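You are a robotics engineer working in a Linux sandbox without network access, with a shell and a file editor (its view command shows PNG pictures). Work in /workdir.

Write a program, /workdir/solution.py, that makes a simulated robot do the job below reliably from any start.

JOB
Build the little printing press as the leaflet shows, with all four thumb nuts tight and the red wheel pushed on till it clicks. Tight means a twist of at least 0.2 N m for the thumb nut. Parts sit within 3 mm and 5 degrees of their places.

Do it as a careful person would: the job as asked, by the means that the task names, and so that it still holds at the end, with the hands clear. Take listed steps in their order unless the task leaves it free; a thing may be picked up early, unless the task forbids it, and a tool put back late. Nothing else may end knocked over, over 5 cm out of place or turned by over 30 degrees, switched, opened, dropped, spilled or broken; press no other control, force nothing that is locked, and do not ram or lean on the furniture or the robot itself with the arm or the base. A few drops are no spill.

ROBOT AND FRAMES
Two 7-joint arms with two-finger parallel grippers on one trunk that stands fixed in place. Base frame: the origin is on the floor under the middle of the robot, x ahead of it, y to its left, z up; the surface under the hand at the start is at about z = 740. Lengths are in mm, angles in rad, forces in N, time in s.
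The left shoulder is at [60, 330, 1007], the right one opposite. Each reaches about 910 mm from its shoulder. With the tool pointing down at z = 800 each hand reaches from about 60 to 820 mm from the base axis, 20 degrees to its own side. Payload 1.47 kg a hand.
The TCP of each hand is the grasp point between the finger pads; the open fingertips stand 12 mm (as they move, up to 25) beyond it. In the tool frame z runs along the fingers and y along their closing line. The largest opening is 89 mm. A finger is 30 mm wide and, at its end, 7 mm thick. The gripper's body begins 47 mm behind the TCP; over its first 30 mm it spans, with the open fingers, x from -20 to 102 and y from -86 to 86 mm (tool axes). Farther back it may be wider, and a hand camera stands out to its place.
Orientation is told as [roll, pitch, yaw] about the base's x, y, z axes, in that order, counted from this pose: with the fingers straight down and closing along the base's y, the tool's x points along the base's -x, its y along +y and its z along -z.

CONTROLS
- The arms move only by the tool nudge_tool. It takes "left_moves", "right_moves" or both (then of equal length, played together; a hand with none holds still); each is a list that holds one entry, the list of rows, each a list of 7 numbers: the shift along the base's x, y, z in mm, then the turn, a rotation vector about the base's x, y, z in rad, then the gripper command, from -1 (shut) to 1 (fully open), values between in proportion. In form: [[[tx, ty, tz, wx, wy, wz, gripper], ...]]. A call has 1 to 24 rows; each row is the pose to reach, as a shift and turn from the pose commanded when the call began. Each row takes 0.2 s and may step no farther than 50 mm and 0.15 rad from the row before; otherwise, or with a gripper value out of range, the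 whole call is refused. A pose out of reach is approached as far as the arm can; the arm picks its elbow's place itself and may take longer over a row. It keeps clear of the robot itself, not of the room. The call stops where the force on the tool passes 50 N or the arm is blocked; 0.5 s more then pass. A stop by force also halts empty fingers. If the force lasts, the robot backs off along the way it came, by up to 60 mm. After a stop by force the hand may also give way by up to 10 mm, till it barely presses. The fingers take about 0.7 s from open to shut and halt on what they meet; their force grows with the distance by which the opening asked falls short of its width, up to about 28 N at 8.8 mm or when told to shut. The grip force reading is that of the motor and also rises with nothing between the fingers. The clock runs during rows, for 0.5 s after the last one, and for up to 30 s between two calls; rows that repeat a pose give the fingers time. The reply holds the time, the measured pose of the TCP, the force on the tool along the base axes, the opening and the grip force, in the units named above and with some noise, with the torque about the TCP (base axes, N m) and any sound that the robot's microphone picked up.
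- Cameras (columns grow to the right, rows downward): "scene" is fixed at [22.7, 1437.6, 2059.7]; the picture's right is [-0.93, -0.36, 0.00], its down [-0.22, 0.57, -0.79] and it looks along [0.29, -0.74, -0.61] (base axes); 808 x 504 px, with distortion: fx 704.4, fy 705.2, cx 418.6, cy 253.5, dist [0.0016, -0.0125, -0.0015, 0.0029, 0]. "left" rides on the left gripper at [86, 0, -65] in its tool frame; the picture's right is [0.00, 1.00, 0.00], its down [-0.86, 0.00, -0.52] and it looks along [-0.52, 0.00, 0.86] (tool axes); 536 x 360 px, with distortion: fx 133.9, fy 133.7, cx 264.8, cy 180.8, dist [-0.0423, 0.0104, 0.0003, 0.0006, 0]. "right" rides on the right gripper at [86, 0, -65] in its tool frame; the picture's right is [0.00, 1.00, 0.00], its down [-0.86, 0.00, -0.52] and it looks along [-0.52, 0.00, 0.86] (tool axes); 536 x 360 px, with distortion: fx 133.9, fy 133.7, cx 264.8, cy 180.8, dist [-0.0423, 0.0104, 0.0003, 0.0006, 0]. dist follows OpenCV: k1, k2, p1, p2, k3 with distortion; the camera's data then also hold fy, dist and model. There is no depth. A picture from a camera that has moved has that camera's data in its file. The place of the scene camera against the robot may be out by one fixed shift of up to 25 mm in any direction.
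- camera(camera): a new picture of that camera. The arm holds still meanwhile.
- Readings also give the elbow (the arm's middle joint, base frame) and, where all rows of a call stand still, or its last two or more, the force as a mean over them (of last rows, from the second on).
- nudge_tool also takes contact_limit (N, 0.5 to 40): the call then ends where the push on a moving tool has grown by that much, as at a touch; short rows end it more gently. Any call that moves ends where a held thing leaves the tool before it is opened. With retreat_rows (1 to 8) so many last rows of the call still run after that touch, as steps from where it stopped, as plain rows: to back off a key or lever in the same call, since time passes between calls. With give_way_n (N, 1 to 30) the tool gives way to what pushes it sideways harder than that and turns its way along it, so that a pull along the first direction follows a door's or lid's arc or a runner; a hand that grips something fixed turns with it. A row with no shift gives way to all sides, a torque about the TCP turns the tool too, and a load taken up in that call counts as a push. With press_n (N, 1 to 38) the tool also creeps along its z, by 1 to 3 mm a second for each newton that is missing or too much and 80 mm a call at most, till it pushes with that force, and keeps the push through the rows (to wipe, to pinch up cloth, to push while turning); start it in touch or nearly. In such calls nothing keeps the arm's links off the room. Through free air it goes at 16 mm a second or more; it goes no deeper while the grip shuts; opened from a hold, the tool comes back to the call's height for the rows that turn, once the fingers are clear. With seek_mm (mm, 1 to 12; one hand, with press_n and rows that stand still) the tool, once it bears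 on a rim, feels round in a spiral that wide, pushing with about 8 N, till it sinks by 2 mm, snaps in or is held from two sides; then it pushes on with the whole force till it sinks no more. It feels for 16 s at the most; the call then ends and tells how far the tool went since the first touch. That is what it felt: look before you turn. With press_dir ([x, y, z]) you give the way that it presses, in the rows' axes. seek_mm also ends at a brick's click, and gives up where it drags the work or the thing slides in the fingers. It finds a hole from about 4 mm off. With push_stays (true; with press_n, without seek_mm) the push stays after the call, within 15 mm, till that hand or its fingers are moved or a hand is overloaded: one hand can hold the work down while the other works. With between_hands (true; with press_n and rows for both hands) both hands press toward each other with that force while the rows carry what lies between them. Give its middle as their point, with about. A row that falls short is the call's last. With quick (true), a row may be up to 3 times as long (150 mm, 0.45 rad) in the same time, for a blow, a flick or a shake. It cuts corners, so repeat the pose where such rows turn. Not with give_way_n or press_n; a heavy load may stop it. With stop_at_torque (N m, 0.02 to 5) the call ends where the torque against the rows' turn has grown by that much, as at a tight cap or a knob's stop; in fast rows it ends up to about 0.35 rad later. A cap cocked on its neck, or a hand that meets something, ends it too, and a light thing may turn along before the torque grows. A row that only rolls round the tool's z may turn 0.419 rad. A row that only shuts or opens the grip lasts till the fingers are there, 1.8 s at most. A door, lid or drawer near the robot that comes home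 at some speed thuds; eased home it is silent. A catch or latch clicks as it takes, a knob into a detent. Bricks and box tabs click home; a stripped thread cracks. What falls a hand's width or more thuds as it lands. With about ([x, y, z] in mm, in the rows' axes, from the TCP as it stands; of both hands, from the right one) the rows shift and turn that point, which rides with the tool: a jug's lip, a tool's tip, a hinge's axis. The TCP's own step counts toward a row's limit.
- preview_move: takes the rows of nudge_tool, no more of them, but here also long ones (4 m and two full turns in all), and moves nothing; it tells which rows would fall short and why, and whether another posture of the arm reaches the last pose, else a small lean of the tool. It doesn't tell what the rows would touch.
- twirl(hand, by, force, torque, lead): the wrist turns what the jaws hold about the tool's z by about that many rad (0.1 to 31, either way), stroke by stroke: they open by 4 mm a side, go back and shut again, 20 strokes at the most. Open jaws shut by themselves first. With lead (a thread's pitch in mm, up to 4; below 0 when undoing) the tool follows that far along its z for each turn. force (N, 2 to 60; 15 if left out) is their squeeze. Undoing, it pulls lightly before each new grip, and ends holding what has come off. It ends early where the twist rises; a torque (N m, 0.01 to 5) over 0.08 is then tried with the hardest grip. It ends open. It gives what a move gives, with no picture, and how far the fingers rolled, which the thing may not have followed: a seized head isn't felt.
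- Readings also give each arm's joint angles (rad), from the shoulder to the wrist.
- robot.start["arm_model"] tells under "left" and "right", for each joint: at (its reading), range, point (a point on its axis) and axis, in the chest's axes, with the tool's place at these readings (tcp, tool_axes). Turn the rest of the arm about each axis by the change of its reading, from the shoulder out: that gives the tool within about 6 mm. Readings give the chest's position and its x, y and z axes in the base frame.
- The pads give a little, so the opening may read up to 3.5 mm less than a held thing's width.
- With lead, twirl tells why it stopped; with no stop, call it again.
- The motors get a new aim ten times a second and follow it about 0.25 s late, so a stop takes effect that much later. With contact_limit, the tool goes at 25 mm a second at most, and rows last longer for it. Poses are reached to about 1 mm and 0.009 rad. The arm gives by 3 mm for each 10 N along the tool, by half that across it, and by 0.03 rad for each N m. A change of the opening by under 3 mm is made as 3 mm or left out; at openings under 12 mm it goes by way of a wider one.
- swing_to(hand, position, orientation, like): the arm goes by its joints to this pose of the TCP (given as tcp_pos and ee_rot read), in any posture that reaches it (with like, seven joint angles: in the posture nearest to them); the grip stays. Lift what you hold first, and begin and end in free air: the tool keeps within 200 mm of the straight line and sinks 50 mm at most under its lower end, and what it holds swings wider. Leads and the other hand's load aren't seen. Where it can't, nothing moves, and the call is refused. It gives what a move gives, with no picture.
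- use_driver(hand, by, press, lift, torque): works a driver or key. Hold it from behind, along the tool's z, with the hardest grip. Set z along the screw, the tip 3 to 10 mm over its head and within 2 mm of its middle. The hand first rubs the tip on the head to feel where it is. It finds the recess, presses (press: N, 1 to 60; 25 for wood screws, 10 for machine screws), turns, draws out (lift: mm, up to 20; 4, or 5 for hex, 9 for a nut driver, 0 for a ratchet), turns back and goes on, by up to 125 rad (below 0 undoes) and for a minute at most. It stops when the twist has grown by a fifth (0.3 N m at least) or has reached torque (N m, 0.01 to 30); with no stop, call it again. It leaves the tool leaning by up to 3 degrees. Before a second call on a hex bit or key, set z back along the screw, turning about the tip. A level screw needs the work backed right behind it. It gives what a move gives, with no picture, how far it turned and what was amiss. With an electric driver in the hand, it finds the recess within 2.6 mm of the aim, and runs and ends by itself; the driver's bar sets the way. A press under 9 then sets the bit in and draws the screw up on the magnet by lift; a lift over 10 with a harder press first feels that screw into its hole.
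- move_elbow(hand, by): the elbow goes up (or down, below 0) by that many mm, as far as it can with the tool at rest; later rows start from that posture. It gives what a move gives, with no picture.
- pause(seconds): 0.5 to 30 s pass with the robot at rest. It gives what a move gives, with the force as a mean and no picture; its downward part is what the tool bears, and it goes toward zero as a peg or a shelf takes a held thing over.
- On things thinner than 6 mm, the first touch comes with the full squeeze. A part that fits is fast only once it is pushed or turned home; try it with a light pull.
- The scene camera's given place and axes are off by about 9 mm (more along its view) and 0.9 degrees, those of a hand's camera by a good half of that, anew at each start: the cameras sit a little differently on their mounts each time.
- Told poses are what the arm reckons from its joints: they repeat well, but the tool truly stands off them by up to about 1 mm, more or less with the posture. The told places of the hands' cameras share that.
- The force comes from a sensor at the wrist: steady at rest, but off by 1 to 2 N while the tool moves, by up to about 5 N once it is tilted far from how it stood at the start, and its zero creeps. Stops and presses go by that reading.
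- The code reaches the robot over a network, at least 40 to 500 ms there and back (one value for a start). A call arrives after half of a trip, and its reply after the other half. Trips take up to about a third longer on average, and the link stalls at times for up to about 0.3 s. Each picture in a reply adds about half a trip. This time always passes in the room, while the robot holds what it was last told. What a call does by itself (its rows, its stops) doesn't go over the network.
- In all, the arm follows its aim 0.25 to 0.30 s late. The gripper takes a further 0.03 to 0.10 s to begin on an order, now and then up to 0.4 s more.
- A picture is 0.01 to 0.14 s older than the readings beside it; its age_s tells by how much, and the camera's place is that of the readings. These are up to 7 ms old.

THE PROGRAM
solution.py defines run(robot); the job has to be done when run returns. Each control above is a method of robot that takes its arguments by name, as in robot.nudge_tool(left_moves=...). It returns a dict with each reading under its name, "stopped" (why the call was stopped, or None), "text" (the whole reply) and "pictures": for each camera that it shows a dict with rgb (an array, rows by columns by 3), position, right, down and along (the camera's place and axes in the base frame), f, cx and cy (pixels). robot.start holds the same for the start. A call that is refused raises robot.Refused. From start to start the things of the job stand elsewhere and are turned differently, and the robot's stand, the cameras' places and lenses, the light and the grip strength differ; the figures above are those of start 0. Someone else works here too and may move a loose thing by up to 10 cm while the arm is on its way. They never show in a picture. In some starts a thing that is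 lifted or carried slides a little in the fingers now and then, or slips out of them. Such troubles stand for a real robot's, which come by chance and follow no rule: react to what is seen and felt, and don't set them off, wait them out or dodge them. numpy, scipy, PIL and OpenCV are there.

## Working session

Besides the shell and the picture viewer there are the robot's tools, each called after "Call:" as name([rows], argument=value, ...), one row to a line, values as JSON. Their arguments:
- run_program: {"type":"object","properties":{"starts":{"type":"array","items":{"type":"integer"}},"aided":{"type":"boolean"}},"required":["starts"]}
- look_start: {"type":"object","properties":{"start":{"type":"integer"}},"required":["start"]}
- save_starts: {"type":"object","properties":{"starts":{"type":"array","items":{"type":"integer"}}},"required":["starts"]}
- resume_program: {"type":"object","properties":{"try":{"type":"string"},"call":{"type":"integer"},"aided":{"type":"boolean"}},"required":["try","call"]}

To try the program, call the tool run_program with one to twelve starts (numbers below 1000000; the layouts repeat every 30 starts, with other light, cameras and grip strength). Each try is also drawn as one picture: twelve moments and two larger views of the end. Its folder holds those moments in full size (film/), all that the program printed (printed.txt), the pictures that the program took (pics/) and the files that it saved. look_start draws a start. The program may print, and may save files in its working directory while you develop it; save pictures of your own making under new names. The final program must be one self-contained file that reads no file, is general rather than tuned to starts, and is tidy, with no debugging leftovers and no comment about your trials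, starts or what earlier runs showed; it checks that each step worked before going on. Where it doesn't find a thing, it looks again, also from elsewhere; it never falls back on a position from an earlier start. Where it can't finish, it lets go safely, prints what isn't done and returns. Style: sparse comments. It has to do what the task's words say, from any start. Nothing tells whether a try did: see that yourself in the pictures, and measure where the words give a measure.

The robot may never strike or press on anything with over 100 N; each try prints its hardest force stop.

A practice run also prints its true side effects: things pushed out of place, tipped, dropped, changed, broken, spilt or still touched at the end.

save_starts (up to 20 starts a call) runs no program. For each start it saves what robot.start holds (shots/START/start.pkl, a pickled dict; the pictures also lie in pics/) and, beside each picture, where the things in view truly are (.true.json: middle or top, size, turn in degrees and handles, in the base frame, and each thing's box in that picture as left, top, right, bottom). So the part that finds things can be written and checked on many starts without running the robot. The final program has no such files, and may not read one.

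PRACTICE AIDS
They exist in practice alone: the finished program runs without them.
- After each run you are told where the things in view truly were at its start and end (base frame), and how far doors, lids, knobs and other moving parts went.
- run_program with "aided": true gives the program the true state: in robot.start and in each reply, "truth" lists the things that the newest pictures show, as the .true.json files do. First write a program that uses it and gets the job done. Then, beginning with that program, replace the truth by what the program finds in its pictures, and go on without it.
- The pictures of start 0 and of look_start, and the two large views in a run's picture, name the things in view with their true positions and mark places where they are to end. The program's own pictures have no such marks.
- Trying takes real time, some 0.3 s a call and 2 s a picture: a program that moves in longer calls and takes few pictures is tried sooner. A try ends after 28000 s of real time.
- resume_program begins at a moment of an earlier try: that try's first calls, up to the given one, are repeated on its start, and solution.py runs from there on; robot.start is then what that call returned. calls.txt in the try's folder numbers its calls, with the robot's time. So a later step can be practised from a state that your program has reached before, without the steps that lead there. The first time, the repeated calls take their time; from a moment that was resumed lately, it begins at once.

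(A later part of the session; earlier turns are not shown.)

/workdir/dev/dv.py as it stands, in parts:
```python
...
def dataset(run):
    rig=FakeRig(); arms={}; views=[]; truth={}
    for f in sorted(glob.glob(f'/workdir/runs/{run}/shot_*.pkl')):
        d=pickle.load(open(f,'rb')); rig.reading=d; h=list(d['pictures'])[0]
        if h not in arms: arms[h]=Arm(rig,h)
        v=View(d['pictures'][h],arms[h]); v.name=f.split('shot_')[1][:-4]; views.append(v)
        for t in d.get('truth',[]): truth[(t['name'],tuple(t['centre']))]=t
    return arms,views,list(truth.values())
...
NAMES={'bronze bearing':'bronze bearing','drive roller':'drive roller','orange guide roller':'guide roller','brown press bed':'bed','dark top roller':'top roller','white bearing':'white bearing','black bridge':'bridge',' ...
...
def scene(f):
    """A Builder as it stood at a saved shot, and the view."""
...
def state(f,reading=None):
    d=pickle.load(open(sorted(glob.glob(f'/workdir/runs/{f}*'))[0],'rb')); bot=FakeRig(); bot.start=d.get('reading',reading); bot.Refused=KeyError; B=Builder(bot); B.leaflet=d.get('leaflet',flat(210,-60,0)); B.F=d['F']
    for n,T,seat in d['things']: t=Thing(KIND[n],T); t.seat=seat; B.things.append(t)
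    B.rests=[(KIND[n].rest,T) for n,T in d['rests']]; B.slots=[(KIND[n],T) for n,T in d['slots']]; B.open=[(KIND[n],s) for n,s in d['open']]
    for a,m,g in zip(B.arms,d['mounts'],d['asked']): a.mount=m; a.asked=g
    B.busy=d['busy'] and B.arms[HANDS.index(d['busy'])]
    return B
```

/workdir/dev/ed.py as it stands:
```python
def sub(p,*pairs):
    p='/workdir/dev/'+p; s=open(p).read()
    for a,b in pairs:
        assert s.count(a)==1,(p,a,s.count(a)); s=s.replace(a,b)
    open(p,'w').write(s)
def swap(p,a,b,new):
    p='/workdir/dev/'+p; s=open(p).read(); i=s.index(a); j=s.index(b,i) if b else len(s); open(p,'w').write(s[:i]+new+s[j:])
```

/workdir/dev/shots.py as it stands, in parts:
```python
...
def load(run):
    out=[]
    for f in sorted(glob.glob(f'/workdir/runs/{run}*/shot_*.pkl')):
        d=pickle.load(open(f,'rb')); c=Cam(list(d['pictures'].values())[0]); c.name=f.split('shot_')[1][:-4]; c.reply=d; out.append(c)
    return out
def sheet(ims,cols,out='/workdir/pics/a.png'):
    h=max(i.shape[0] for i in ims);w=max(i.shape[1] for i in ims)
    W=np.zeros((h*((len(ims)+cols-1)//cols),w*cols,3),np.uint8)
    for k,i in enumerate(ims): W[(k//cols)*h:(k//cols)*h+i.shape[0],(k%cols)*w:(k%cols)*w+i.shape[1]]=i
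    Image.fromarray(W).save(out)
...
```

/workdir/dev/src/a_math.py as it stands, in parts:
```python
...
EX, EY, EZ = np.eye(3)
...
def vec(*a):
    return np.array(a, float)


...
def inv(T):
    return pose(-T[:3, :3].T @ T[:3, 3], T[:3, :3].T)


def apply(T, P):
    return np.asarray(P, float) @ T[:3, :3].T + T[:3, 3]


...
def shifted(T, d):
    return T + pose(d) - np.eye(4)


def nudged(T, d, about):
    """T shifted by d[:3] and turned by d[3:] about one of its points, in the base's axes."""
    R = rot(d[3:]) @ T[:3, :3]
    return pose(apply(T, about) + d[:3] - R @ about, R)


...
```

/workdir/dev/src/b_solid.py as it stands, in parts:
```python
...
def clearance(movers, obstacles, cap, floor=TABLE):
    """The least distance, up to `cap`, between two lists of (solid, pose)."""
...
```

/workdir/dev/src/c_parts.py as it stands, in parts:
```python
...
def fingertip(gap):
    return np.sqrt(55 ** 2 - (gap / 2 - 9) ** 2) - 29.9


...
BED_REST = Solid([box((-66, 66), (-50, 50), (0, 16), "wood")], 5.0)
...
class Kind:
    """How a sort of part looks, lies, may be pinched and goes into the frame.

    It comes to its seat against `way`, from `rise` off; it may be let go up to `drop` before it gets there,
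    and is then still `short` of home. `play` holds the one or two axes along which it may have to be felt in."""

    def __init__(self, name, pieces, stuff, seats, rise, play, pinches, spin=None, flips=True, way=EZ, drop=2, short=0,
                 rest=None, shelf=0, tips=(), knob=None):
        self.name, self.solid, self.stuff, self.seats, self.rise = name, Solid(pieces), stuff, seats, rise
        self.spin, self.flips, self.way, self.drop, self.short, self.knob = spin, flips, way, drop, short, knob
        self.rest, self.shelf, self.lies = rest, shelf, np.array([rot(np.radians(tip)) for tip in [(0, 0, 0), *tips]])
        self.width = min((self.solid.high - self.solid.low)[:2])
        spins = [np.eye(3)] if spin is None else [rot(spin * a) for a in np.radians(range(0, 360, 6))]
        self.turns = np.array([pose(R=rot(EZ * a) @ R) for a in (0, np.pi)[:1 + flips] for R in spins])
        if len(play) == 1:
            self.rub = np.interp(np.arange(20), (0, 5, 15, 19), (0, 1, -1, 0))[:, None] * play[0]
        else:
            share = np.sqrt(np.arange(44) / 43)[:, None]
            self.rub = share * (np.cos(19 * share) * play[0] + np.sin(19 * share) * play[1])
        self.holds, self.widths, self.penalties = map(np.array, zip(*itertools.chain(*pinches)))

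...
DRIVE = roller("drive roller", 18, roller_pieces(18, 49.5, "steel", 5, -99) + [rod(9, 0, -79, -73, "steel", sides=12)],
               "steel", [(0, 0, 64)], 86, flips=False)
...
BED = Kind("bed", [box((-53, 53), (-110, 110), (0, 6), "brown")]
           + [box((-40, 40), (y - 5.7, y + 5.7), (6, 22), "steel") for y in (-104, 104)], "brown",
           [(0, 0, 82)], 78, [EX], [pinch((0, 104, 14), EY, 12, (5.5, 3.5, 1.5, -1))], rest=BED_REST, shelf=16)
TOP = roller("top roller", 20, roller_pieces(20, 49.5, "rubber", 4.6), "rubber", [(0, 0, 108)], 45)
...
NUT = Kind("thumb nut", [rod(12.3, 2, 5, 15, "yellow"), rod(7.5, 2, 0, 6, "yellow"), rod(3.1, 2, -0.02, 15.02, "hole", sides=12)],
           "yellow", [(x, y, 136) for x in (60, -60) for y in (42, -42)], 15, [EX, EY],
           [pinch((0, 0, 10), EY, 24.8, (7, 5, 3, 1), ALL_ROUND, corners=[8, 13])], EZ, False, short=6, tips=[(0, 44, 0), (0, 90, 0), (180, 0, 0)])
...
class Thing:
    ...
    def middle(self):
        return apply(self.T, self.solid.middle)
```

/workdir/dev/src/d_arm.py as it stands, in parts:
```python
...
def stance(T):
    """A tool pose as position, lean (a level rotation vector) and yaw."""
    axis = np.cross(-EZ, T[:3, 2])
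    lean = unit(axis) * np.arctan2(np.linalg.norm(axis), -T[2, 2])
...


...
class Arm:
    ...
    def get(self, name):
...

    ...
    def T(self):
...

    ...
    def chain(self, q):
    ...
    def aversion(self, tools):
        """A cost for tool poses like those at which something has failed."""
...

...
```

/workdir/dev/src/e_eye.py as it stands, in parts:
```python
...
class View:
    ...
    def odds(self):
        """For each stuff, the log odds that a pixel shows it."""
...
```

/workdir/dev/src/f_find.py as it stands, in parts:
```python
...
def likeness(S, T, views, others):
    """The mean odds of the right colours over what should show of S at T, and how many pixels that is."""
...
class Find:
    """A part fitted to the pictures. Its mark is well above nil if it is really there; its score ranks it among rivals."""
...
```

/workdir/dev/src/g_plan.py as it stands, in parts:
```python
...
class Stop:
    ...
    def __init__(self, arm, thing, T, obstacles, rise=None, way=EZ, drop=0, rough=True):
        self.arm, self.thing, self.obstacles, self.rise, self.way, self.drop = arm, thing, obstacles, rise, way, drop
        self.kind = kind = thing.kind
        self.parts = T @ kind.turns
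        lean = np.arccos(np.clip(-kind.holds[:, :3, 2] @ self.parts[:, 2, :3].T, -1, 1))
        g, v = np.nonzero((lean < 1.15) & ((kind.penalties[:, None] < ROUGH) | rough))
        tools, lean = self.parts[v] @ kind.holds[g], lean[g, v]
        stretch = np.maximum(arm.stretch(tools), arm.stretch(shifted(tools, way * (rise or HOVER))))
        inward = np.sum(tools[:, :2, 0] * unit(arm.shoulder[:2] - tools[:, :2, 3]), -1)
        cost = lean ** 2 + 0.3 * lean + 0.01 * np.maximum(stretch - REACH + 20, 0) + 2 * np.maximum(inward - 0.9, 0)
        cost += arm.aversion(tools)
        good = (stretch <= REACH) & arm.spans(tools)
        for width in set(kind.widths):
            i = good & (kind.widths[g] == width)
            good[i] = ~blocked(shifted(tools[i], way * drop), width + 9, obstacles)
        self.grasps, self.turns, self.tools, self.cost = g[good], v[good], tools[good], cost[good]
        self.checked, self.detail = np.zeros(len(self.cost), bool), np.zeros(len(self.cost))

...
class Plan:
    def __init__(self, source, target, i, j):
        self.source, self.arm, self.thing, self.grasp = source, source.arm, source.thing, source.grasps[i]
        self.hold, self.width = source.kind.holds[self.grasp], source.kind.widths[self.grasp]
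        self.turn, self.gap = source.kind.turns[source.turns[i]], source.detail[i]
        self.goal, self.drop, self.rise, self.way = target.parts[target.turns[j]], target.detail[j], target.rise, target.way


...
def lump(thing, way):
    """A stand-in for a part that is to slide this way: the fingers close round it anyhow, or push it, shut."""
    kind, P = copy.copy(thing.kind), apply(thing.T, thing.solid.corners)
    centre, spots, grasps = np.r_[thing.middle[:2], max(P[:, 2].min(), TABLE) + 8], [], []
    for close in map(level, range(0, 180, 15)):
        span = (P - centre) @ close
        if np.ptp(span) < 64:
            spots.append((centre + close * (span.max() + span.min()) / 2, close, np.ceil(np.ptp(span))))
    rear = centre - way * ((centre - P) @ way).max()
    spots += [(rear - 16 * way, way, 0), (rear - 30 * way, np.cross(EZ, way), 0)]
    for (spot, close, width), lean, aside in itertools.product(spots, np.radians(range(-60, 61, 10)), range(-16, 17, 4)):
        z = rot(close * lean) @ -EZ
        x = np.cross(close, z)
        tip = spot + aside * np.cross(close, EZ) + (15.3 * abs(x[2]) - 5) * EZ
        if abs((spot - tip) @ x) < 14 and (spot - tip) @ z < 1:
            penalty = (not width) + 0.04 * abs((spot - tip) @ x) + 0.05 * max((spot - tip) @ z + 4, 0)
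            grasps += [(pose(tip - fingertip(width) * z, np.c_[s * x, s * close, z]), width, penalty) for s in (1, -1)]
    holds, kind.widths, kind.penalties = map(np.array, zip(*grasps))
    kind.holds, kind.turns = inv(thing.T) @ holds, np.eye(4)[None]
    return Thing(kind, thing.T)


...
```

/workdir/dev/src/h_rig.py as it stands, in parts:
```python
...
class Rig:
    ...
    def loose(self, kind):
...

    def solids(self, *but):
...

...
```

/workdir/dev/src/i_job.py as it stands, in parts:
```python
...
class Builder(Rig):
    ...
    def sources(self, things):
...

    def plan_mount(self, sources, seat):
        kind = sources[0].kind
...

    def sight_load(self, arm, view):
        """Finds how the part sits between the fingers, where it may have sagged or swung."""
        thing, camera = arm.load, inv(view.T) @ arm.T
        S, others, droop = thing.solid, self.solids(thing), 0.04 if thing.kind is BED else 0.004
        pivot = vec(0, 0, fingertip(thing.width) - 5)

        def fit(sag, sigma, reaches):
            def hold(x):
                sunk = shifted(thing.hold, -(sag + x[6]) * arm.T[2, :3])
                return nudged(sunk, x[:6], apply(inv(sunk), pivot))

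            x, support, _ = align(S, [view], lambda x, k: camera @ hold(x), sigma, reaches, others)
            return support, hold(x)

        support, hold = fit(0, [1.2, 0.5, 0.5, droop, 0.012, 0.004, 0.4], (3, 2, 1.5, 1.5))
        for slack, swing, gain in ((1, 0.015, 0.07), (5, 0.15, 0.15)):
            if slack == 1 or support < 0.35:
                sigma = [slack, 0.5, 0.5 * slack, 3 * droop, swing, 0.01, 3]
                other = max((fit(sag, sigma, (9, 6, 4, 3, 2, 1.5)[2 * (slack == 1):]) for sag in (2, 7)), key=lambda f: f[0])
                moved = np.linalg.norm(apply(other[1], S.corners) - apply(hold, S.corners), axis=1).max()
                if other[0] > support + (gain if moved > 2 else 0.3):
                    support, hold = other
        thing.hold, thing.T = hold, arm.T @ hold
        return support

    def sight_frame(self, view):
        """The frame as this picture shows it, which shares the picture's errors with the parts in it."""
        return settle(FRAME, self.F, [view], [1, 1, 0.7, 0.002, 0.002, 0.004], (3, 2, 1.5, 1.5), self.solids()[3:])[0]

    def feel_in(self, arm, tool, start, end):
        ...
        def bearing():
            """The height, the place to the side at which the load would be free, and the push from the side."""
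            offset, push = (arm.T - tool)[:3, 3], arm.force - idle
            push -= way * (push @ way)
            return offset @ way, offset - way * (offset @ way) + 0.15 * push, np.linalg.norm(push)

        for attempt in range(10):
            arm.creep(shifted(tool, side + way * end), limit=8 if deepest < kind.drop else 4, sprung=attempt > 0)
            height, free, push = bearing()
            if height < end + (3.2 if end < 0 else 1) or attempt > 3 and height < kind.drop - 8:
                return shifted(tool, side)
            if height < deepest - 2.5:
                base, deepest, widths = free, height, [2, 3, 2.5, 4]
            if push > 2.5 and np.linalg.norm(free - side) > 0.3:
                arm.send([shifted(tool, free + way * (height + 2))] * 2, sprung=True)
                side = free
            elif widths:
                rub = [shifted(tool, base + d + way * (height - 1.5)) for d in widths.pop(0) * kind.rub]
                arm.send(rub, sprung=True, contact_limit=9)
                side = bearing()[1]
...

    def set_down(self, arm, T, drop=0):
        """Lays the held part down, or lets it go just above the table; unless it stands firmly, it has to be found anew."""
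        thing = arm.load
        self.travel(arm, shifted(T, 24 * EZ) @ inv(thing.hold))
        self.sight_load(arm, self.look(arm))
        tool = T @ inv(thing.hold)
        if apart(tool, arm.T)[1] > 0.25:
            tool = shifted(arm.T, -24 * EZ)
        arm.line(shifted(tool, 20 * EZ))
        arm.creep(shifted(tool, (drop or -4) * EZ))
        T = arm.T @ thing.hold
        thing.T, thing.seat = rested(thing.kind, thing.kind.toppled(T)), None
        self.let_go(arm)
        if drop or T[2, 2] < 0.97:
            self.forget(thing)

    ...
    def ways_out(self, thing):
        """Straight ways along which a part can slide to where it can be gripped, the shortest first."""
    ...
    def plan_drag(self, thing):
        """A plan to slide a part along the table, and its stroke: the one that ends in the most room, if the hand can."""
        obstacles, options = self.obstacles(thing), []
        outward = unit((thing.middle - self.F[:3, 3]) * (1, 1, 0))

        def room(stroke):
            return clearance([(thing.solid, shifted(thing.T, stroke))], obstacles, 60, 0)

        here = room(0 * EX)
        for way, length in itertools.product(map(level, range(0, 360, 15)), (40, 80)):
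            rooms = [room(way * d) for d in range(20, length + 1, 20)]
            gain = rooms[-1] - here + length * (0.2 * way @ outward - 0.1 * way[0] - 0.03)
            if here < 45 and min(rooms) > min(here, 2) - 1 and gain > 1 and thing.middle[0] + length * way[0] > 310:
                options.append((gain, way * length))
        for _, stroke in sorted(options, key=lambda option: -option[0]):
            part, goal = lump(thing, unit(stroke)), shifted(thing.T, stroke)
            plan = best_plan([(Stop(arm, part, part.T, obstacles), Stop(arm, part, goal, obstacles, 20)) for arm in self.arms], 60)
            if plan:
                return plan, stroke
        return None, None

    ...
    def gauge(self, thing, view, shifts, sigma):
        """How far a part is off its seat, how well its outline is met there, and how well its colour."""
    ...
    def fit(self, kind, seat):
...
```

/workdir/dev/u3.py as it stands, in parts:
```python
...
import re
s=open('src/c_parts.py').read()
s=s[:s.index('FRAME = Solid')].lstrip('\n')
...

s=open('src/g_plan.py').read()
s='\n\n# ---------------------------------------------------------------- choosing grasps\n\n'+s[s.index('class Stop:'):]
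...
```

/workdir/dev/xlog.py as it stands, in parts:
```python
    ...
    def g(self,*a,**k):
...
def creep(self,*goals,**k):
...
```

View /workdir/pics/a.png

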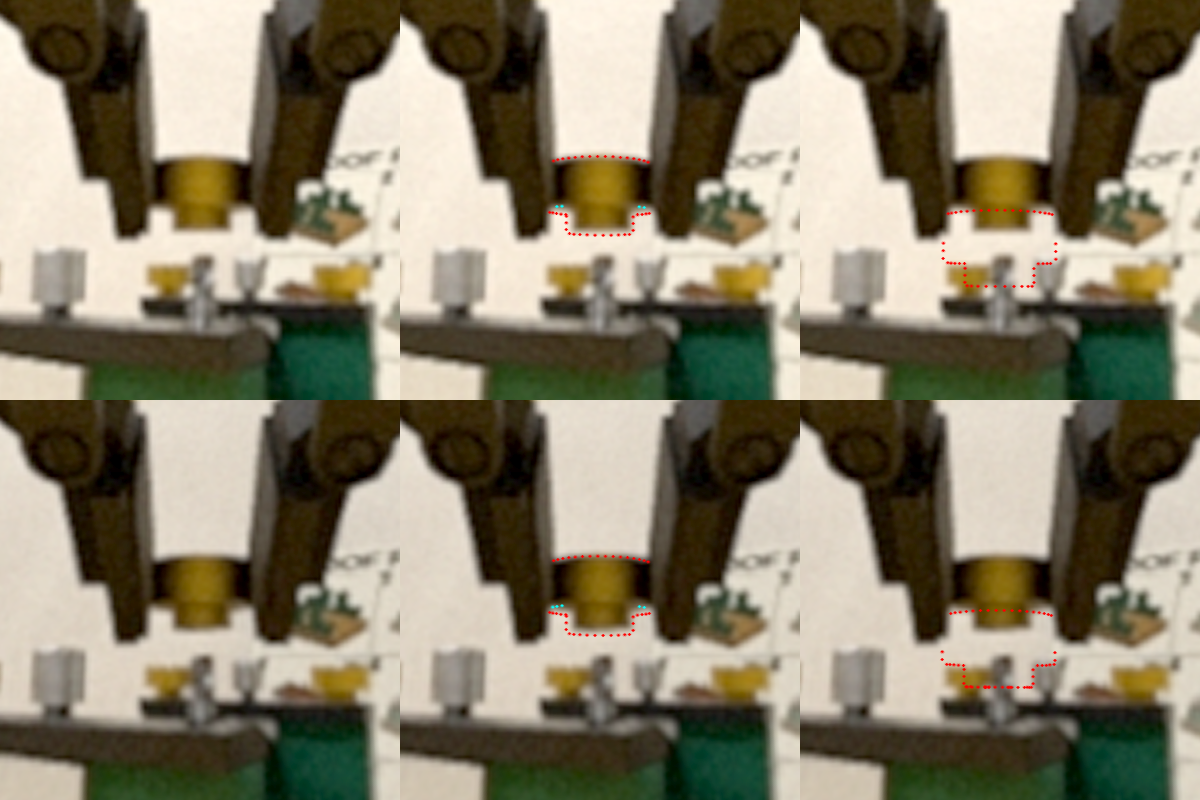

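```bash
cd /workdir/dev; export OMP_NUM_THREADS=1 OPENBLAS_NUM_THREADS=1; cp -r src src_old5; python - <<'E'
from ed import *
sub('src/i_job.py',
("""            return support, hold(x)

        support, hold = fit(0, [1.2, 0.5, 0.5, droop, 0.012, 0.004, 0.4], (3, 2, 1.5, 1.5))
""","""            return support + 0.1 * likeness(S, arm.T @ hold(x), [view], others)[0], support, hold(x)

        score, support, hold = fit(0, [1.2, 0.5, 0.5, droop, 0.012, 0.004, 0.4], (3, 2, 1.5, 1.5))
"""),
("""                moved = np.linalg.norm(apply(other[1], S.corners) - apply(hold, S.corners), axis=1).max()
                if other[0] > support + (gain if moved > 2 else 0.3):
                    support, hold = other
""","""                moved = np.linalg.norm(apply(other[2], S.corners) - apply(hold, S.corners), axis=1).max()
                if other[0] > score + (gain if moved > 2 else 0.3):
                    score, support, hold = other
"""),
("""            height, free, push = bearing()
            if height < end + (3.2""","""            height, free, push = bearing()
            if height < min(end + 0.7, 0) and (arm.force - idle) @ way < 1:
                arm.creep(shifted(tool, side - 14 * way), limit=3)
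            if height < end + (3.2"""),
("""        def room(stroke):
            return clearance([(thing.solid, shifted(thing.T, stroke))], obstacles, 60, 0)

""","""        def room(stroke):
            return clearance([(thing.solid, shifted(thing.T, stroke))], obstacles, 60, 0)

        def remote(stroke):
            return max(720, min(np.linalg.norm((thing.middle + stroke - arm.shoulder)[:2]) for arm in self.arms))

"""),
("""            if here < 45 and min(rooms) > min(here, 2) - 1 and gain > 1 and thing.middle[0] + length * way[0] > 310:
                options.append((gain, way * length))
        for _, stroke in sorted(options, key=lambda option: -option[0]):
""","""            if here < 45 and min(rooms) > min(here, 2) - 1 and gain > 1 and thing.middle[0] + length * way[0] > 310 \\
                    and remote(way * length) < remote(0 * EX) + 5:
                options.append((gain, way * length))
        roomy = [stroke for _, stroke in sorted(options, key=lambda option: -option[0])]
        for stroke in itertools.chain(roomy, itertools.islice(self.ways_out(thing), 8)):
"""))
sub('src/c_parts.py',
("""    and is then still `short` of home. `play` holds the one or two axes along which it may have to be felt in.\"\"\"
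""","""    and is then still `short` of home. `play` holds the one or two axes along which it may have to be felt in.
    The closing fingers may swing it into one of its `slants`.\"\"\"
"""),
("rest=None, shelf=0, tips=(), knob=None):","rest=None, shelf=0, tips=(), knob=None, slants=()):"),
("""        if len(play) == 1:
""","""        self.slanted = np.array([turn @ slant for slant in (np.eye(4), *slants) for turn in self.turns])
        if len(play) == 1:
"""),
("(5.5, 3.5, 1.5, -1))], rest=BED_REST, shelf=16)","""(5.5, 3.5, 1.5, -1))], rest=BED_REST, shelf=16,
           slants=[nudged(np.eye(4), vec(0, 0, 0, -a, 0, 0), vec(0, 104, 14)) for a in (0.13, 0.26)])"""))
sub('src/g_plan.py',
("        self.parts = T @ kind.turns\n","        self.ways = kind.turns if rise else kind.slanted\n        self.parts = T @ self.ways\n"),
("        cost += arm.aversion(tools)\n","        cost += arm.aversion(tools) + v // len(kind.turns)\n"),
("source.kind.turns[source.turns[i]]","source.ways[source.turns[i]]"),
("    kind.holds, kind.turns = inv(thing.T) @ holds, np.eye(4)[None]\n","    kind.holds = inv(thing.T) @ holds\n    kind.turns = kind.slanted = np.eye(4)[None]\n"))
E
cat > t_x.py <<'E'
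from dv import *
B=state('032_start118/state_0176'); bed=B.loose(BED)[0]
p,tg=B.plan_mount(B.sources([bed]),0); print(p and (stance(bed.T@p.turn@p.hold),stance(p.goal@p.hold),apply(bed.T@p.turn,(0,-104,0)),apply(bed.T@p.turn,(0,104,14))))
print(B.plan_drag(bed))
E
python t_x.py; cat > t_sl2.py <<'E'
from dv import *
import os
src=open('src_old5/i_job.py').read(); a=src.index('    def sight_load'); b=src.index('    def sight_frame'); import textwrap
exec(textwrap.dedent(src[a:b]).replace('def sight_load','def old_load'))
fs=sorted(f for r in sys.argv[1:] for tag in ('set_in','set_down','rake') for f in glob.glob(f'/workdir/runs/{r}_*/shot_*_{tag}.pkl')); n=0
for f in fs:
    B,a,v=scene(f[len('/workdir/runs/'):])
    if not a.load: continue
    t=a.load; h=t.hold; s0=old_load(B,a,v); T0=t.T; t.hold=h; s1=B.sight_load(a,v); T1=t.T; n+=1
    c=[x for x in v.d.get('truth',[]) if NAMES.get(x['name'])==t.kind.name]
    def err(T):
        P=apply(T,t.solid.corners); m=(P.min(0)+P.max(0))/2 if t.kind is not DRIVE else apply(T,t.solid.middle)
        return min((np.array(x['centre'])-m for x in c),key=np.linalg.norm).round(1) if c else np.zeros(3)
    if np.abs(apply(T0,t.solid.corners)-apply(T1,t.solid.corners)).max()>0.8 or 3<np.linalg.norm(err(T1))<40: print(f[14:40],t.kind.name,round(s0,2),round(s1,2),err(T0),err(T1),flush=True)
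print(n)
E
(timeout 500 python t_sl2.py 026 027 > o1.txt 2>&1 &); timeout 500 python t_sl2.py 031 032; sleep 15; cat o1.txt
```

```text
(array([ 749.2 , -520.88,  799.62,   -0.09,   -0.02,    1.64]), array([ 647.09, -304.5 ,  855.43,   -0.  ,   -0.09,    3.14]), array([ 957.3 , -508.89,  768.98]), array([ 749.58, -522.64,  780.19]))
(None, None)
032_start101/shot_0239_lef top roller 0.31 0.37 [-0.1  0.6 -0.9] [-1.2  0.8  3.2]
032_start101/shot_0578_lef thumb nut 0.42 0.42 [ 2.3  1.3 12.3] [ 2.3  1.3 12.3]
032_start101/shot_0582_lef thumb nut 0.11 0.11 [-0.3 12.5 -2.6] [-0.3 12.5 -2.6]
032_start101/shot_0603_lef thumb nut 0.4 0.4 [ 2.2  1.4 12.3] [ 2.2  1.4 12.3]
032_start90/shot_0192_righ bed 0.53 0.53 [-1.6  0.6 -4.1] [-1.6  0.6 -4.1]
032_start90/shot_0210_righ bed 0.55 0.55 [-0.6  0.4 -4.3] [-0.6  0.4 -4.3]
032_start90/shot_0232_righ bed 0.54 0.54 [-0.4  0.5 -3.4] [-0.4  0.5 -3.4]
032_start90/shot_0259_righ bed 0.49 0.49 [ 1.7  1.1 -3. ] [ 1.7  1.1 -3. ]
032_start90/shot_0326_left top roller 0.37 0.37 [-3.2  0.6 -0.8] [-3.2  0.6 -0.8]
032_start91/shot_0059_righ guide roller 0.62 0.62 [ 1.9 -0.8  3.2] [ 1.9 -0.8  3.2]
032_start93/shot_0051_left guide roller 0.62 0.62 [2.1 0.5 2.4] [2.1 0.5 2.4]
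292
026_start85/shot_0447_left thumb nut 0.46 0.46 [1.5 0.8 4.6] [1.5 0.8 4.6]
307
```

```bash
cd /workdir/dev; export OMP_NUM_THREADS=1 OPENBLAS_NUM_THREADS=1; cat > t_x.py <<'E'
from dv import *
import dv
_l=likeness; _a=align
def l2(S,T,v,o):
    r=_l(S,T,v,o); print('   colour',np.round(r,2),'mid',apply(T,S.middle).round(1)); return r
def a2(*a,**k):
    r=_a(*a,**k); print('  support',round(r[1],2),r[0].round(2),end=''); return r
dv.likeness=l2; dv.align=a2
for f in ('032_start101/shot_0578','032_start101/shot_0239','026_start85/shot_0447'):
    B,a,v=scene(f); print(f); B.sight_load(a,v)
E
python t_x.py; sed -n '/^def align/,/^def settle/p' src/e_eye.py; grep -n -A62 "mount bed 0" ../runs/032_start90/log.txt | cut -c1-150 | head -64
```

```text
032_start101/shot_0578
  support 0.12 [-0.46  0.02 -0.06 -0.   -0.    0.   -0.07]   colour [  0.94 521.86] mid [ 589.8 -142.1  904.7]
  support 0.05 [ 0.02  0.01  0.01 -0.   -0.    0.    0.33]   colour [  1.07 511.99] mid [ 589.7 -142.2  901.8]
  support 0.16 [-0.02  0.05 -0.01 -0.    0.    0.   -0.27]   colour [  1.27 494.21] mid [ 589.6 -142.2  897.5]
  support 0.14 [ 2.99  0.1   0.62 -0.    0.07  0.    1.38]   colour [  1.31 554.83] mid [ 588.1 -143.   897.8]
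  support 0.42 [ 3.78  0.07  0.2   0.    0.02 -0.    1.29]   colour [  1.3  504.37] mid [ 587.7 -143.3  892.6]
032_start101/shot_0239
  support 0.31 [-0.17 -0.35  0.38 -0.   -0.02 -0.    0.19]   colour [   1.31 8566.21] mid [ 650.1 -100.6  891.9]
  support 0.36 [-1.08 -0.42  0.16 -0.   -0.01 -0.01  1.85]   colour [   1.43 8128.61] mid [ 651.  -100.6  888.5]
  support 0.37 [-1.33 -0.55  0.08 -0.   -0.01 -0.01 -2.37]   colour [   1.44 8047.39] mid [ 651.2 -100.8  887.8]
026_start85/shot_0447
  support 0.36 [-0.38  0.23 -0.07 -0.   -0.    0.   -0.02]   colour [  2.48 721.93] mid [590.  -41.7 904.9]
  support 0.36 [-0.41  0.24 -0.11  0.   -0.    0.   -1.85]   colour [  2.49 719.62] mid [589.9 -41.7 904.7]
  support 0.46 [-2.22  0.31 -0.36 -0.   -0.01 -0.   -3.09]   colour [  2.54 670.3 ] mid [588.5 -42.8 900.4]
def align(S, views, place, sigma, reaches, others=()):
    """Fits parameters so that the edges of S at place(x, k), in camera k's frame, lie on those in the pictures.

    Also tells what share of the outline was met, and the parameters' remaining spread."""
    sigma = np.array(sigma, float)
    x, support, H = np.zeros(len(sigma)), 0.0, np.eye(len(sigma))
    for reach in reaches:
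        found = []
        for k, view in enumerate(views):
            P, uv, normal, stuff, outline = view.edges(S, place(x * sigma, k), others)
            if len(P):
                offset, weight = view.steps(uv, normal, stuff, outline, reach)
                found.append((k, P, uv + normal * offset[:, None], normal, weight, outline))
        if not found:
            return x * sigma, 0.0, sigma

        def misses(y):
            return np.concatenate([np.sum((views[k].project(apply(place(y * sigma, k), P)) - uv) * n, 1)
                                   for k, P, uv, n, _, _ in found])

        weight, outline = (np.concatenate([f[j] for f in found]) for j in (4, 5))
        miss = misses(x)
        J = np.array([misses(x + 1e-3 * e) - miss for e in np.eye(len(x))]).T * 1e3
        step = np.zeros(len(x))
        for scale in reach * np.linspace(0.6, 0.25, 6):
            w = weight / (1 + ((miss + J @ step) / max(scale, 0.5)) ** 2) ** 2 / (0.25 * reach) ** 2 / 3
            H = J.T @ (J * w[:, None]) + np.eye(len(x))
            step = -np.linalg.solve(H, J.T @ (w * miss) + x)
        x = x + step
        support = float(np.sum(weight * np.exp(-((miss + J @ step) / 0.8) ** 2)) / (np.where(outline, 1, 0.6).sum() + 3))
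    return x * sigma, support, np.sqrt(np.diag(np.linalg.inv(H))) * sigma


def settle(S, T, views, sigma, reaches=(3, 2, 1.5, 1.5), others=()):
96: 183    453 mount bed 0
97- 183    453   take <right bed@[ 710. -420.  766.] w12 gap36 d0 [  -0.    0. -175.]->[ -0.   0. 180.]>
98- 187    464     examine 0.41 [-0.1  0.2 -0.1  0.3 -0.1 -0.3] truth-est [0.7 0.6 0.6]
99- 188    469     creep [ 0.  -0.4 -0.4] [ 0.2 -0.1  0.1] 
100- 190    473     held gap 12.1 truth-est [ 1.7 -0.4 26.6]
101- 190    473   set_in <right bed@[ 710. -420.  766.] w12 gap36 d0 [   0.   -0. -175.]->[ -0.   0. 180.]> 0
102- 192    478     load 0.53 [ 1.9  1.8  9.3 -4.2  3.5 -0.2] truth-est [-1.6  0.6 -4.1]
103- 192    478     frame [ 0.5 -0.3 -0. ]
104- 196    485     creep [-0.2 -0.6 43.3] [0.1 0.1 0.2] STOP
105- 198    494     creep [-0.   0.   5.7] [-1.1 -0.6  0.9] STOP
106- 200    499     creep [-0.2 -0.4  5.3] [ 0.   0.  -3.6] STOP
107- 202    505     creep [0.6 0.4 5.3] [ 0.4  0.3 -3.8] STOP
108- 204    511     creep [-0.  -0.3  4.9] [ 0.8  0.3 -3.5] STOP
109- 206    514     creep [0.4 0.2 5.8] [ 1.7  0.7 -1.7] STOP
110- 210    519     load 0.55 [-0.4 -0.2 -1.1  0.6  0.1 -0.1] truth-est [-0.6  0.4 -4.3]
111- 210    519     frame [ 0.1  0.2 -0.4]
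112- 214    526     creep [-0.2  0.3 43.1] [-0.2  0.3 -0.2] STOP
113- 216    533     creep [-0.2 -0.2 23.6] [-2.   0.1 -1. ] STOP
114- 218    540     creep [-0.3  0.2  6.7] [-1.4 -0.3  1.2] STOP
115- 220    546     creep [0.1 0.1 6.6] [-0.3  0.1 -1.7] STOP
116- 222    551     creep [-0.   0.5  6.4] [ 1.2 -0.1 -2.2] STOP
117- 224    557     creep [0.1 0.  6.4] [ 2.   0.5 -3.5] STOP
118- 226    559     creep [-0.4 -0.6  6.8] [-0.6 -0.4  1. ] STOP
119- 228    564     creep [-0.1  0.3  6. ] [0.3 0.2 0.4] STOP
120- 232    568     load 0.54 [ 0.5 -0.2 -1.   0.5 -0.1  0.1] truth-est [-0.4  0.5 -3.4]
121- 232    568     frame [ 0.   0.3 -0.4]
122- 236    576     creep [ 0.3 -0.3 44. ] [-0.5  0.3  0.1] STOP
123- 238    582     creep [-0.3 -0.6 39.1] [ 0.3  0.4 -4.3] STOP
124- 240    588     creep [ 0.5 -0.  36.3] [ 1.2  0.6 -3.7] STOP
125- 242    594     creep [-0.4  0.3 34.9] [ 0.6  1.1 -3.2] STOP
126- 244    600     creep [-0.1  0.1 34.2] [ 0.7  0.4 -3.9] STOP
127- 246    606     creep [-0.1  0.1 33. ] [-0.6  0.8 -3.7] STOP
128- 248    612     creep [-0.4  0.4 32.7] [-0.2  1.4 -3.9] STOP
129- 250    618     creep [-0.4  0.2 31.5] [-0.8  0.7 -4. ] STOP
130- 252    624     creep [-0.3  0.7 30.6] [-0.7  1.  -2.6] STOP
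131- 254    629     creep [ 0.2  0.9 25.8] [ 1.2  0.6 -1.1] STOP
132- 256    632     !! Trouble the bed does not go in
133- 256    632 put_back right
134- 256    632   set_down right
135- 259    638     load 0.49 [ -5.3   0.9   4.   -1.1 -11.6   0.8] truth-est [ 1.7  1.1 -3. ]
136- 261    642     creep [0.5 0.3 9. ] [-0.3  1.  -0.6] STOP
137: 263    646 mount bed 0
138- 263    646   take <right bed@[ 711. -419.  771.] w12 gap36 d0 [  -0.    0. -175.]->[-0.  0. -0.]>
139- 266    649     examine 0.45 [-0.1 -0.  -5.   0.1 -0.3 -0. ] truth-est [1.3 0.4 0.8]
140- 266    649     !! Trouble the bed lies otherwise
141: 266    649 mount bed 0
142- 266    649   take <right bed@[ 711. -419.  766.] w12 gap36 d0 [   0.   -0. -175.]->[-0.  0. -0.]>
143- 268    651     examine 0.41 [-0.2  0.4 -0.4  0.3 -0.1 -0. ] truth-est [ 1.6 -0.   1.2]
144- 269    656     creep [0.5 0.5 0.2] [ 0.1 -0.4 -0.2] 
145- 271    659     held gap 12.1 truth-est [ 1.6 -0.  28.2]
146- 271    659   set_in <right bed@[ 710. -419.  766.] w12 gap36 d0 [   0.   -0. -175.]->[-0.  0. -0.]> 0
147- 274    669     load 0.52 [ 1.9 -0.4  0.  -0.4 -0.8 -0. ] truth-est [-0.8  0.4  1. ]
148- 274    669     frame [-0.1 -0.1  0.1]
149- 279    680     creep [-0.3 -0.1  3.7] [ 0.2 -0.1  0.5] STOP
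150- 281    686     creep [ 0.5  0.5 -0.4] [-0.4  0.4  0.1] 
151- 282    688     creep [ 0.  -0.2  0.9] [-0.3  0.   1.4] 
152- 286    694 frame [-0.  -0.3  0.1]
153- 286    694 gauge [ 0.4  1.5 -1.7] 0.59 2.9 truth-est [-0.6  1.9 -0. ]
154- 286    694 centre_bed
155- 289    698   frame [-0.2 -0.3 -0.1]
156- 289    698   gauge [-1.1  2.1 -0.7] 0.5 2.8 truth-est [-0.6  1.9 -0. ]
157- 289    698   slide bed@[650. -98. 833.] 20
158- 289    698     take <left bed@[650. -98. 833.] w12 gap36 d36 [ -0.   0. 180.]->[ -0.   0. 180.]> 0
159- 293    712       creep [ 0.3  0.3 -0.2] [0.1 0.1 0. ] 
```

```bash
cd /workdir/dev; export OMP_NUM_THREADS=1 OPENBLAS_NUM_THREADS=1; python - <<'E'
from ed import *
sub('src/i_job.py',
("""            return support + 0.1 * likeness(S, arm.T @ hold(x), [view], others)[0], support, hold(x)

        score, support, hold = fit(0, [1.2, 0.5, 0.5, droop, 0.012, 0.004, 0.4], (3, 2, 1.5, 1.5))
""","""            across, close, along = apply(hold(x), S.probes).T
            pinched = np.any((abs(across) < 14.5) & (abs(close) > thing.width / 2 - 1) & (along < pivot[2] + 4.5))
            return support * pinched, hold(x)

        support, hold = fit(0, [1.2, 0.5, 0.5, droop, 0.012, 0.004, 0.4], (3, 2, 1.5, 1.5))
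"""),
("""                moved = np.linalg.norm(apply(other[2], S.corners) - apply(hold, S.corners), axis=1).max()
                if other[0] > score + (gain if moved > 2 else 0.3):
                    score, support, hold = other
""","""                moved = np.linalg.norm(apply(other[1], S.corners) - apply(hold, S.corners), axis=1).max()
                if other[0] > support + (gain if moved > 2 else 0.3):
                    support, hold = other
"""),
("""            if height < min(end + 0.7, 0) and (arm.force - idle) @ way < 1:
                arm.creep(shifted(tool, side - 14 * way), limit=3)
""","""            if kind is NUT and height < -0.8 and arm.creep(shifted(tool, side - 4 * way), limit=2) < 1:
                break
"""))
E
(timeout 500 python t_sl2.py 026 027 > o1.txt 2>&1 &); timeout 500 python t_sl2.py 031 032; sleep 15; cat o1.txt
```

```text
032_start101/shot_0578_lef thumb nut 0.42 0.42 [ 2.3  1.3 12.3] [ 2.3  1.3 12.3]
032_start101/shot_0582_lef thumb nut 0.11 0.11 [-0.3 12.5 -2.6] [-0.3 12.5 -2.6]
032_start101/shot_0603_lef thumb nut 0.4 0.4 [ 2.2  1.4 12.3] [ 2.2  1.4 12.3]
032_start90/shot_0192_righ bed 0.53 0.53 [-1.6  0.6 -4.1] [-1.6  0.6 -4.1]
032_start90/shot_0210_righ bed 0.55 0.55 [-0.6  0.4 -4.3] [-0.6  0.4 -4.3]
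032_start90/shot_0232_righ bed 0.54 0.54 [-0.4  0.5 -3.4] [-0.4  0.5 -3.4]
032_start90/shot_0259_righ bed 0.49 0.49 [ 1.7  1.1 -3. ] [ 1.7  1.1 -3. ]
032_start90/shot_0326_left top roller 0.37 0.37 [-3.2  0.6 -0.8] [-3.2  0.6 -0.8]
032_start91/shot_0059_righ guide roller 0.62 0.62 [ 1.9 -0.8  3.2] [ 1.9 -0.8  3.2]
032_start93/shot_0051_left guide roller 0.62 0.62 [2.1 0.5 2.4] [2.1 0.5 2.4]
292
026_start85/shot_0447_left thumb nut 0.46 0.46 [1.5 0.8 4.6] [1.5 0.8 4.6]
307
```

```bash
cd /workdir/dev; export OMP_NUM_THREADS=1 OPENBLAS_NUM_THREADS=1; cat > t_x.py <<'E'
from dv import *
B,a,v=scene('032_start101/shot_0603'); t=a.load; h=t.hold; B.sight_load(a,v)
print('tip',fingertip(t.width),t.width)
for H in (h,t.hold):
    P=apply(H,t.solid.probes); P=P[abs(P[:,1])>t.width/2-1]; print(apply(H,(0,0,10)),P.min(0),P.max(0),len(P))
ims=[np.repeat(np.clip(128+40*v.odds[k],0,255).astype(np.uint8)[...,None],3,2) for k in ('yellow','white')]+[(np.clip(v.rgb,0,1)*255).astype(np.uint8)]
sheet(ims,3,'/workdir/pics/a.png')
E
python t_x.py; sed -n '/^class View/,/^def align/p' src/e_eye.py
```

```text
tip 25.038511082846064 23.2
[-0.52  0.   23.49] [ -8.15 -12.3   15.58] [ 7.1  12.3  31.39] 66
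[10.48  0.22 28.39] [  2.96 -12.09  20.52] [18.05 12.53 36.28] 56
class View:
    """One picture of a hand camera."""

    def __init__(self, picture, arm):
        self.arm, self.tool, self.gap = arm, arm.T, arm.gap
        u, _, v = np.linalg.svd(np.array([picture["right"], picture["down"], picture["along"]], float).T)
        self.told = pose(picture["position"], u @ v)
        self.focal = vec(picture["f"], picture.get("fy", picture["f"]))
        self.centre = vec(picture["cx"], picture["cy"])
        self.lens = np.array(picture.get("dist", np.zeros(5)), float)
        self.rgb = np.asarray(picture["rgb"][:int(self.centre[1] + 0.74 * self.focal[1])], np.float32) / 255
        self.linear = self.rgb ** 2.2
        self.size = vec(*self.rgb.shape[1::-1])
        self.fingers = (gripper(round(self.gap))[1], self.tool)

    @property
    def T(self):
        return self.told @ self.arm.mount

    def project(self, Q):
        """Pixels of points that are given in the camera's frame."""
        k1, k2, p1, p2, k3 = self.lens
        z = np.maximum(Q[..., 2], 1.0)
        x, y = Q[..., 0] / z, Q[..., 1] / z
        r2 = np.minimum(x * x + y * y, 6.5)
        f = 1 + r2 * (k1 + r2 * (k2 + r2 * k3))
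        return np.stack([x * f + 2 * p1 * x * y + p2 * (r2 + 2 * x * x),
                         y * f + p1 * (r2 + 2 * y * y) + 2 * p2 * x * y], -1) * self.focal + self.centre

    def pixels(self, P):
        return self.project(apply(inv(self.T), P))

    def inside(self, uv, border=5):
        return np.all((uv > border) & (uv < self.size - border), -1)

    def density(self, P):
        """Pixels per square millimetre at these points, as the camera faces them; nil outside the picture."""
        Q = apply(inv(self.T), P)
        return self.inside(self.project(Q)) * self.focal.prod() / np.sum(Q ** 2, -1)

    def odds(self):
        """For each stuff, the log odds that a pixel shows it."""
        q = np.log(cv2.GaussianBlur(self.rgb, (0, 0), 0.6) + 0.02)
        tone = np.dstack([q[..., 0] - q[..., 1], q[..., 2] - q[..., 1], q[..., 1]])
        uv = self.pixels(table_grid(12.0)).reshape(-1, 2)
        samples = self.sample(tone, uv[None, self.inside(uv)])[0]
        table = np.median(samples[np.argsort(np.abs(samples[:, :2] - PINE) @ (2, 1))[:int(0.7 * len(samples))]], 0)
        tone -= table
        bare = np.exp(-np.sum((tone / np.float32([0.07, 0.2, 1])) ** 2, 2, keepdims=True))
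        small = cv2.resize(np.dstack([tone * bare, bare]), None, fx=0.25, fy=0.25, interpolation=cv2.INTER_AREA)
        small = cv2.GaussianBlur(small, (0, 0), 2.5) + 0.05 * cv2.GaussianBlur(small, (0, 0), 10)
        around = cv2.resize(small[..., :3] / (small[..., 3:] + 1e-3), tone.shape[1::-1])
        layer = np.tanh(np.dstack([tone - around, around + np.float32([0, 0, table[2] + 0.7])]) @ TONES[:-1] + TONES[-1])
        p = {stuff: np.exp(layer @ np.float32(w[:-1]) + w[-1]) for stuff, w in STUFFS.items()}
        total = sum(p.values())
        odds = {stuff: np.clip(np.log(a / (0.6 * p["table"] + 0.04 * (total - a) + 1e-9)), -3, 3) for stuff, a in p.items()}
        return {**odds, "cap": -odds["red"]}

    def uncovered(self, solids):
        """A mask of the pixels that neither the gripper nor these solids fill."""
        mask = np.ones(self.rgb.shape[:2], np.float32)
        for S, T in [self.fingers, *solids]:
            for rings, _ in S.pieces:
                Q = apply(inv(self.T) @ T, rings.reshape(-1, 3))
                a, b = Q[Q[:, 2] > 5, None], Q[Q[:, 2] <= 5]
                if len(a):
                    cuts = a + (b - a) * (a[..., 2:] - 5) / (a[..., 2:] - b[:, 2:])
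                    paint(mask, self.project(np.vstack([a[:, 0], cuts.reshape(-1, 3)])), 0)
        return mask

    def hidden(self, P, others):
        return screened(self.T[:3, 3], P, [self.fingers, *others])

    def edges(self, S, M, others, most=350):
        """The clean visible edges of S at pose M in the camera's frame: points, pixels, outward normals, stuffs."""
        eye = inv(M)[:3, 3]
        facing = np.einsum("nij,nj->ni", S.flanks, S.points - eye) < 0
        sharp = np.sum(S.flanks[:, 0] * S.flanks[:, 1], 1) < 0.8
        Q = apply(M, S.points)
        i = np.nonzero(((facing[:, 0] != facing[:, 1]) | facing[:, 0] & sharp) & self.inside(self.project(Q)))[0]
        i = i[::max(1, len(i) // (3 * most), int(0.5 * np.linalg.norm(eye - S.middle) / self.focal[0]))]
        ranges = np.linalg.norm(Q[i], axis=1)
        across = np.cross(unit(S.points[i] - eye), S.tangents[i])
        keep = (S.cast(eye, unit(S.points[i] - eye))[0] > ranges - 0.4) & (np.linalg.norm(across, axis=1) > 0.25)
        P, along, across = S.points[i][keep], S.tangents[i][keep], unit(across[keep])
        uv = self.project(apply(M, P))
        normal = unit(self.project(apply(M, P + 0.1 * along)) - uv)[:, ::-1] * (-1, 1)
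        pixel = across * (0.1 / np.sum((self.project(apply(M, P + 0.1 * across)) - uv) * normal, 1))[:, None]
        a, b, c, d = (S.cast(eye, unit(P + pixel * s - eye)) for s in (-1.5, -0.05, 0.05, 1.5))

        def same(p, q):
            smooth = (np.sum(p[2] * q[2], 1) > 0.75) & (np.abs(np.minimum(p[0], 1e4) - np.minimum(q[0], 1e4)) < 15)
            return (S.stuff[p[1]] == S.stuff[q[1]]) & ((p[1] < 0) | smooth)

        outline = S.stuff[b[1]] != S.stuff[c[1]]
        plain = (S.stuff[a[1]] == S.stuff[b[1]]) & (S.stuff[c[1]] == S.stuff[d[1]])
        keep = np.where(outline, plain, ~same(b, c) & same(a, b) & same(c, d))
        for s in (-2, 2):
            keep[keep] = ~self.hidden(apply(self.T @ M, (P + pixel * s)[keep]), others)
        flip = b[0] > c[0]
        normal[flip] *= -1
        stuff = S.stuff[np.where(flip, c[1], b[1])]
        keep &= stuff != "wood"
        return P[keep], uv[keep], normal[keep], stuff[keep], outline[keep]

    def sample(self, image, uv, border=cv2.BORDER_REPLICATE):
        uv = uv.astype(np.float32)
        return cv2.remap(image, uv[..., 0], uv[..., 1], cv2.INTER_LINEAR, borderMode=border)

    def steps(self, uv, normal, stuff, outline, reach):
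        """Offset and strength of the likeliest colour step along each normal; an outline has its stuff within."""
        s = np.arange(-reach - 1, reach + 1.01, 0.25)
        line = uv[:, None] + s[:, None] * normal[:, None]
        profile = sum(self.sample(self.linear, line + k * normal[:, None, ::-1] * (-1, 1)) for k in (-1, 0, 1)) / 3
        ahead, behind, s = profile[:, 6:], profile[:, :-6], s[3:-3]
        slope = np.linalg.norm(ahead - behind, axis=2)
        contrast = np.linalg.norm(np.log((ahead + 0.015) / (behind + 0.015)), axis=2)
        peak = (slope[:, 1:-1] >= slope[:, 2:]) & (slope[:, 1:-1] > slope[:, :-2])
        fitting = np.full(contrast.shape, 0.6 if reach <= 4 else 0.0)
        for name in STUFFS.keys() & set(stuff[outline]):
            i = outline & (stuff == name)
            within, beyond = (self.sample(self.odds[name], line[i, 3:-3] + d * normal[i, None]) for d in (-1.3, 1.3))
            fitting[i] = np.clip(0.45 + 0.1 * within + 0.15 * (within - beyond), 0.1, 1)
        merit = peak * (np.minimum(contrast, 1) * fitting * np.exp(-(s / reach) ** 2))[:, 1:-1]
        row, j = np.arange(len(uv)), merit.argmax(1) + 1
        left, top, right = slope[row, j - 1], slope[row, j], slope[row, j + 1]
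        offset = s[j] + np.clip(0.125 * (left - right) / np.minimum(left - 2 * top + right, -1e-9), -0.25, 0.25)
        return offset, np.clip(contrast[row, j] / 0.4, 0, 1) ** 2 * fitting[row, j] * (merit.max(1) > 0)


def align(S, views, place, sigma, reaches, others=()):
```

View /workdir/pics/a.png

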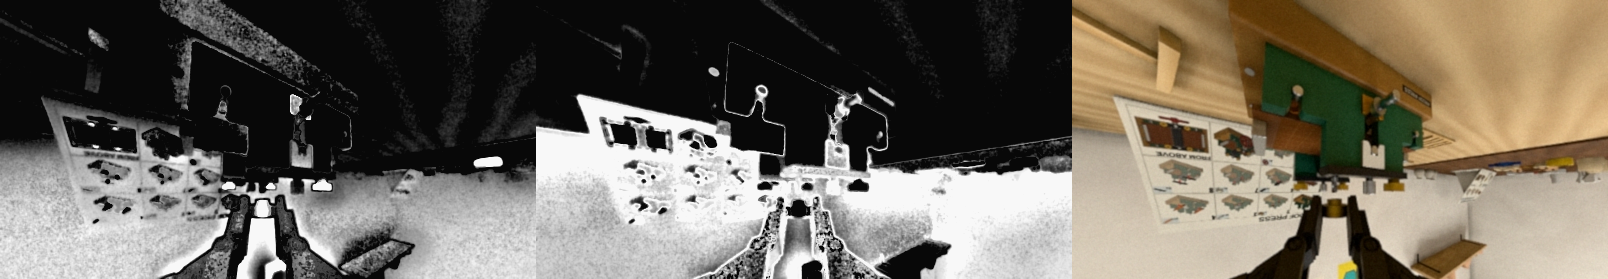

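```bash
cd /workdir/dev; export OMP_NUM_THREADS=1 OPENBLAS_NUM_THREADS=1; python - <<'E'
from ed import *
sub('src/e_eye.py',("""        return {**odds, "cap": -odds["red"]}""","""        return {**odds, "cap": -odds["red"], "yellow": np.minimum(odds["yellow"], 9 - 4 * odds["white"])}"""))
sub('src/i_job.py',("""            across, close, along = apply(hold(x), S.probes).T
            pinched = np.any((abs(across) < 14.5) & (abs(close) > thing.width / 2 - 1) & (along < pivot[2] + 4.5))
            return support * pinched, hold(x)
""","""            return support, hold(x)
"""))
E
cat > t_y.py <<'E'
from dv import *
import dv
# old against new yellow odds, on all close pictures of nuts
src=open('src_old5/e_eye.py').read(); ns=dict(vars(dv)); exec(src[src.index('class View'):src.index('def align')],ns); Old=ns['View']
R=[]
for f in sorted(f for r in sys.argv[1:] for tag in ('set_in','set_down','take','') for f in glob.glob(f'/workdir/runs/{r}_*/shot_*_{tag}.pkl')):
    B,a,v=scene(f[len('/workdir/runs/'):]); o=Old(v.d['pictures'][a.hand],a)
    c=[np.array(x['centre']) for x in v.d.get('truth',[]) if x['name']=='thumb nut']
    if not c: continue
    def err(T): P=apply(T,NUT.solid.corners); return min(np.linalg.norm(x-(P.min(0)+P.max(0))/2) for x in c)
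    if a.load and a.load.kind is NUT:
        h=a.load.hold; r=[]
        for w in (o,v): a.load.hold=h; s=B.sight_load(a,w); r+=[s,err(a.load.T)]
        R.append([0]+r)
        if abs(r[1]-r[3])>0.7: print(f[14:40],np.round(r,2))
    elif not a.load:
        for t in B.things:
            if t.kind is NUT and err(t.T)<3 and np.linalg.norm(t.middle-a.T[:3,3])<110:
                F=[Find(NUT,t.T,[w],B.solids(t),0.3) if t.seat is None else None for w in (o,v)]
                if F[0]: R.append([1,F[0].score,err(F[0].T),F[1].score,err(F[1].T)])
                else:
                    G=[B.gauge(t,w,[0*EZ],[1,1,3,.02,.02,.02]) for w in (o,v)]; R.append([2]+[x for g in G for x in (g[1]+0.1*g[2],np.linalg.norm(g[0]))])
R=np.array(R)
for k in range(3): r=R[R[:,0]==k,1:]; print(k,len(r),'mean',r.mean(0),'min',r.min(0),'max',r.max(0))
E
(timeout 500 python t_y.py 026 027 > o1.txt 2>&1 &); timeout 500 python t_y.py 031 032; sleep 15; cat o1.txt
```

```text
0 65 mean [0.67 1.42 0.67 1.41] min [0.11 0.17 0.11 0.17] max [ 0.8  12.81  0.8  12.81]
1 86 mean [1.18 1.13 1.18 1.13] min [0.2 0.5 0.2 0.5] max [1.43 2.69 1.43 2.69]
2 86 mean [0.83 0.67 0.83 0.67] min [0.1 0.  0.1 0. ] max [1.11 1.64 1.11 1.64]
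0 84 mean [0.68 0.96 0.69 0.96] min [0.42 0.16 0.42 0.16] max [0.82 4.86 0.82 4.86]
1 87 mean [1.18 0.96 1.17 0.96] min [0.05 0.54 0.05 0.54] max [1.41 3.14 1.41 3.14]
2 115 mean [0.63 0.5  0.63 0.5 ] min [-0.09  0.   -0.09  0.  ] max [1.1  2.06 1.1  2.06]
```

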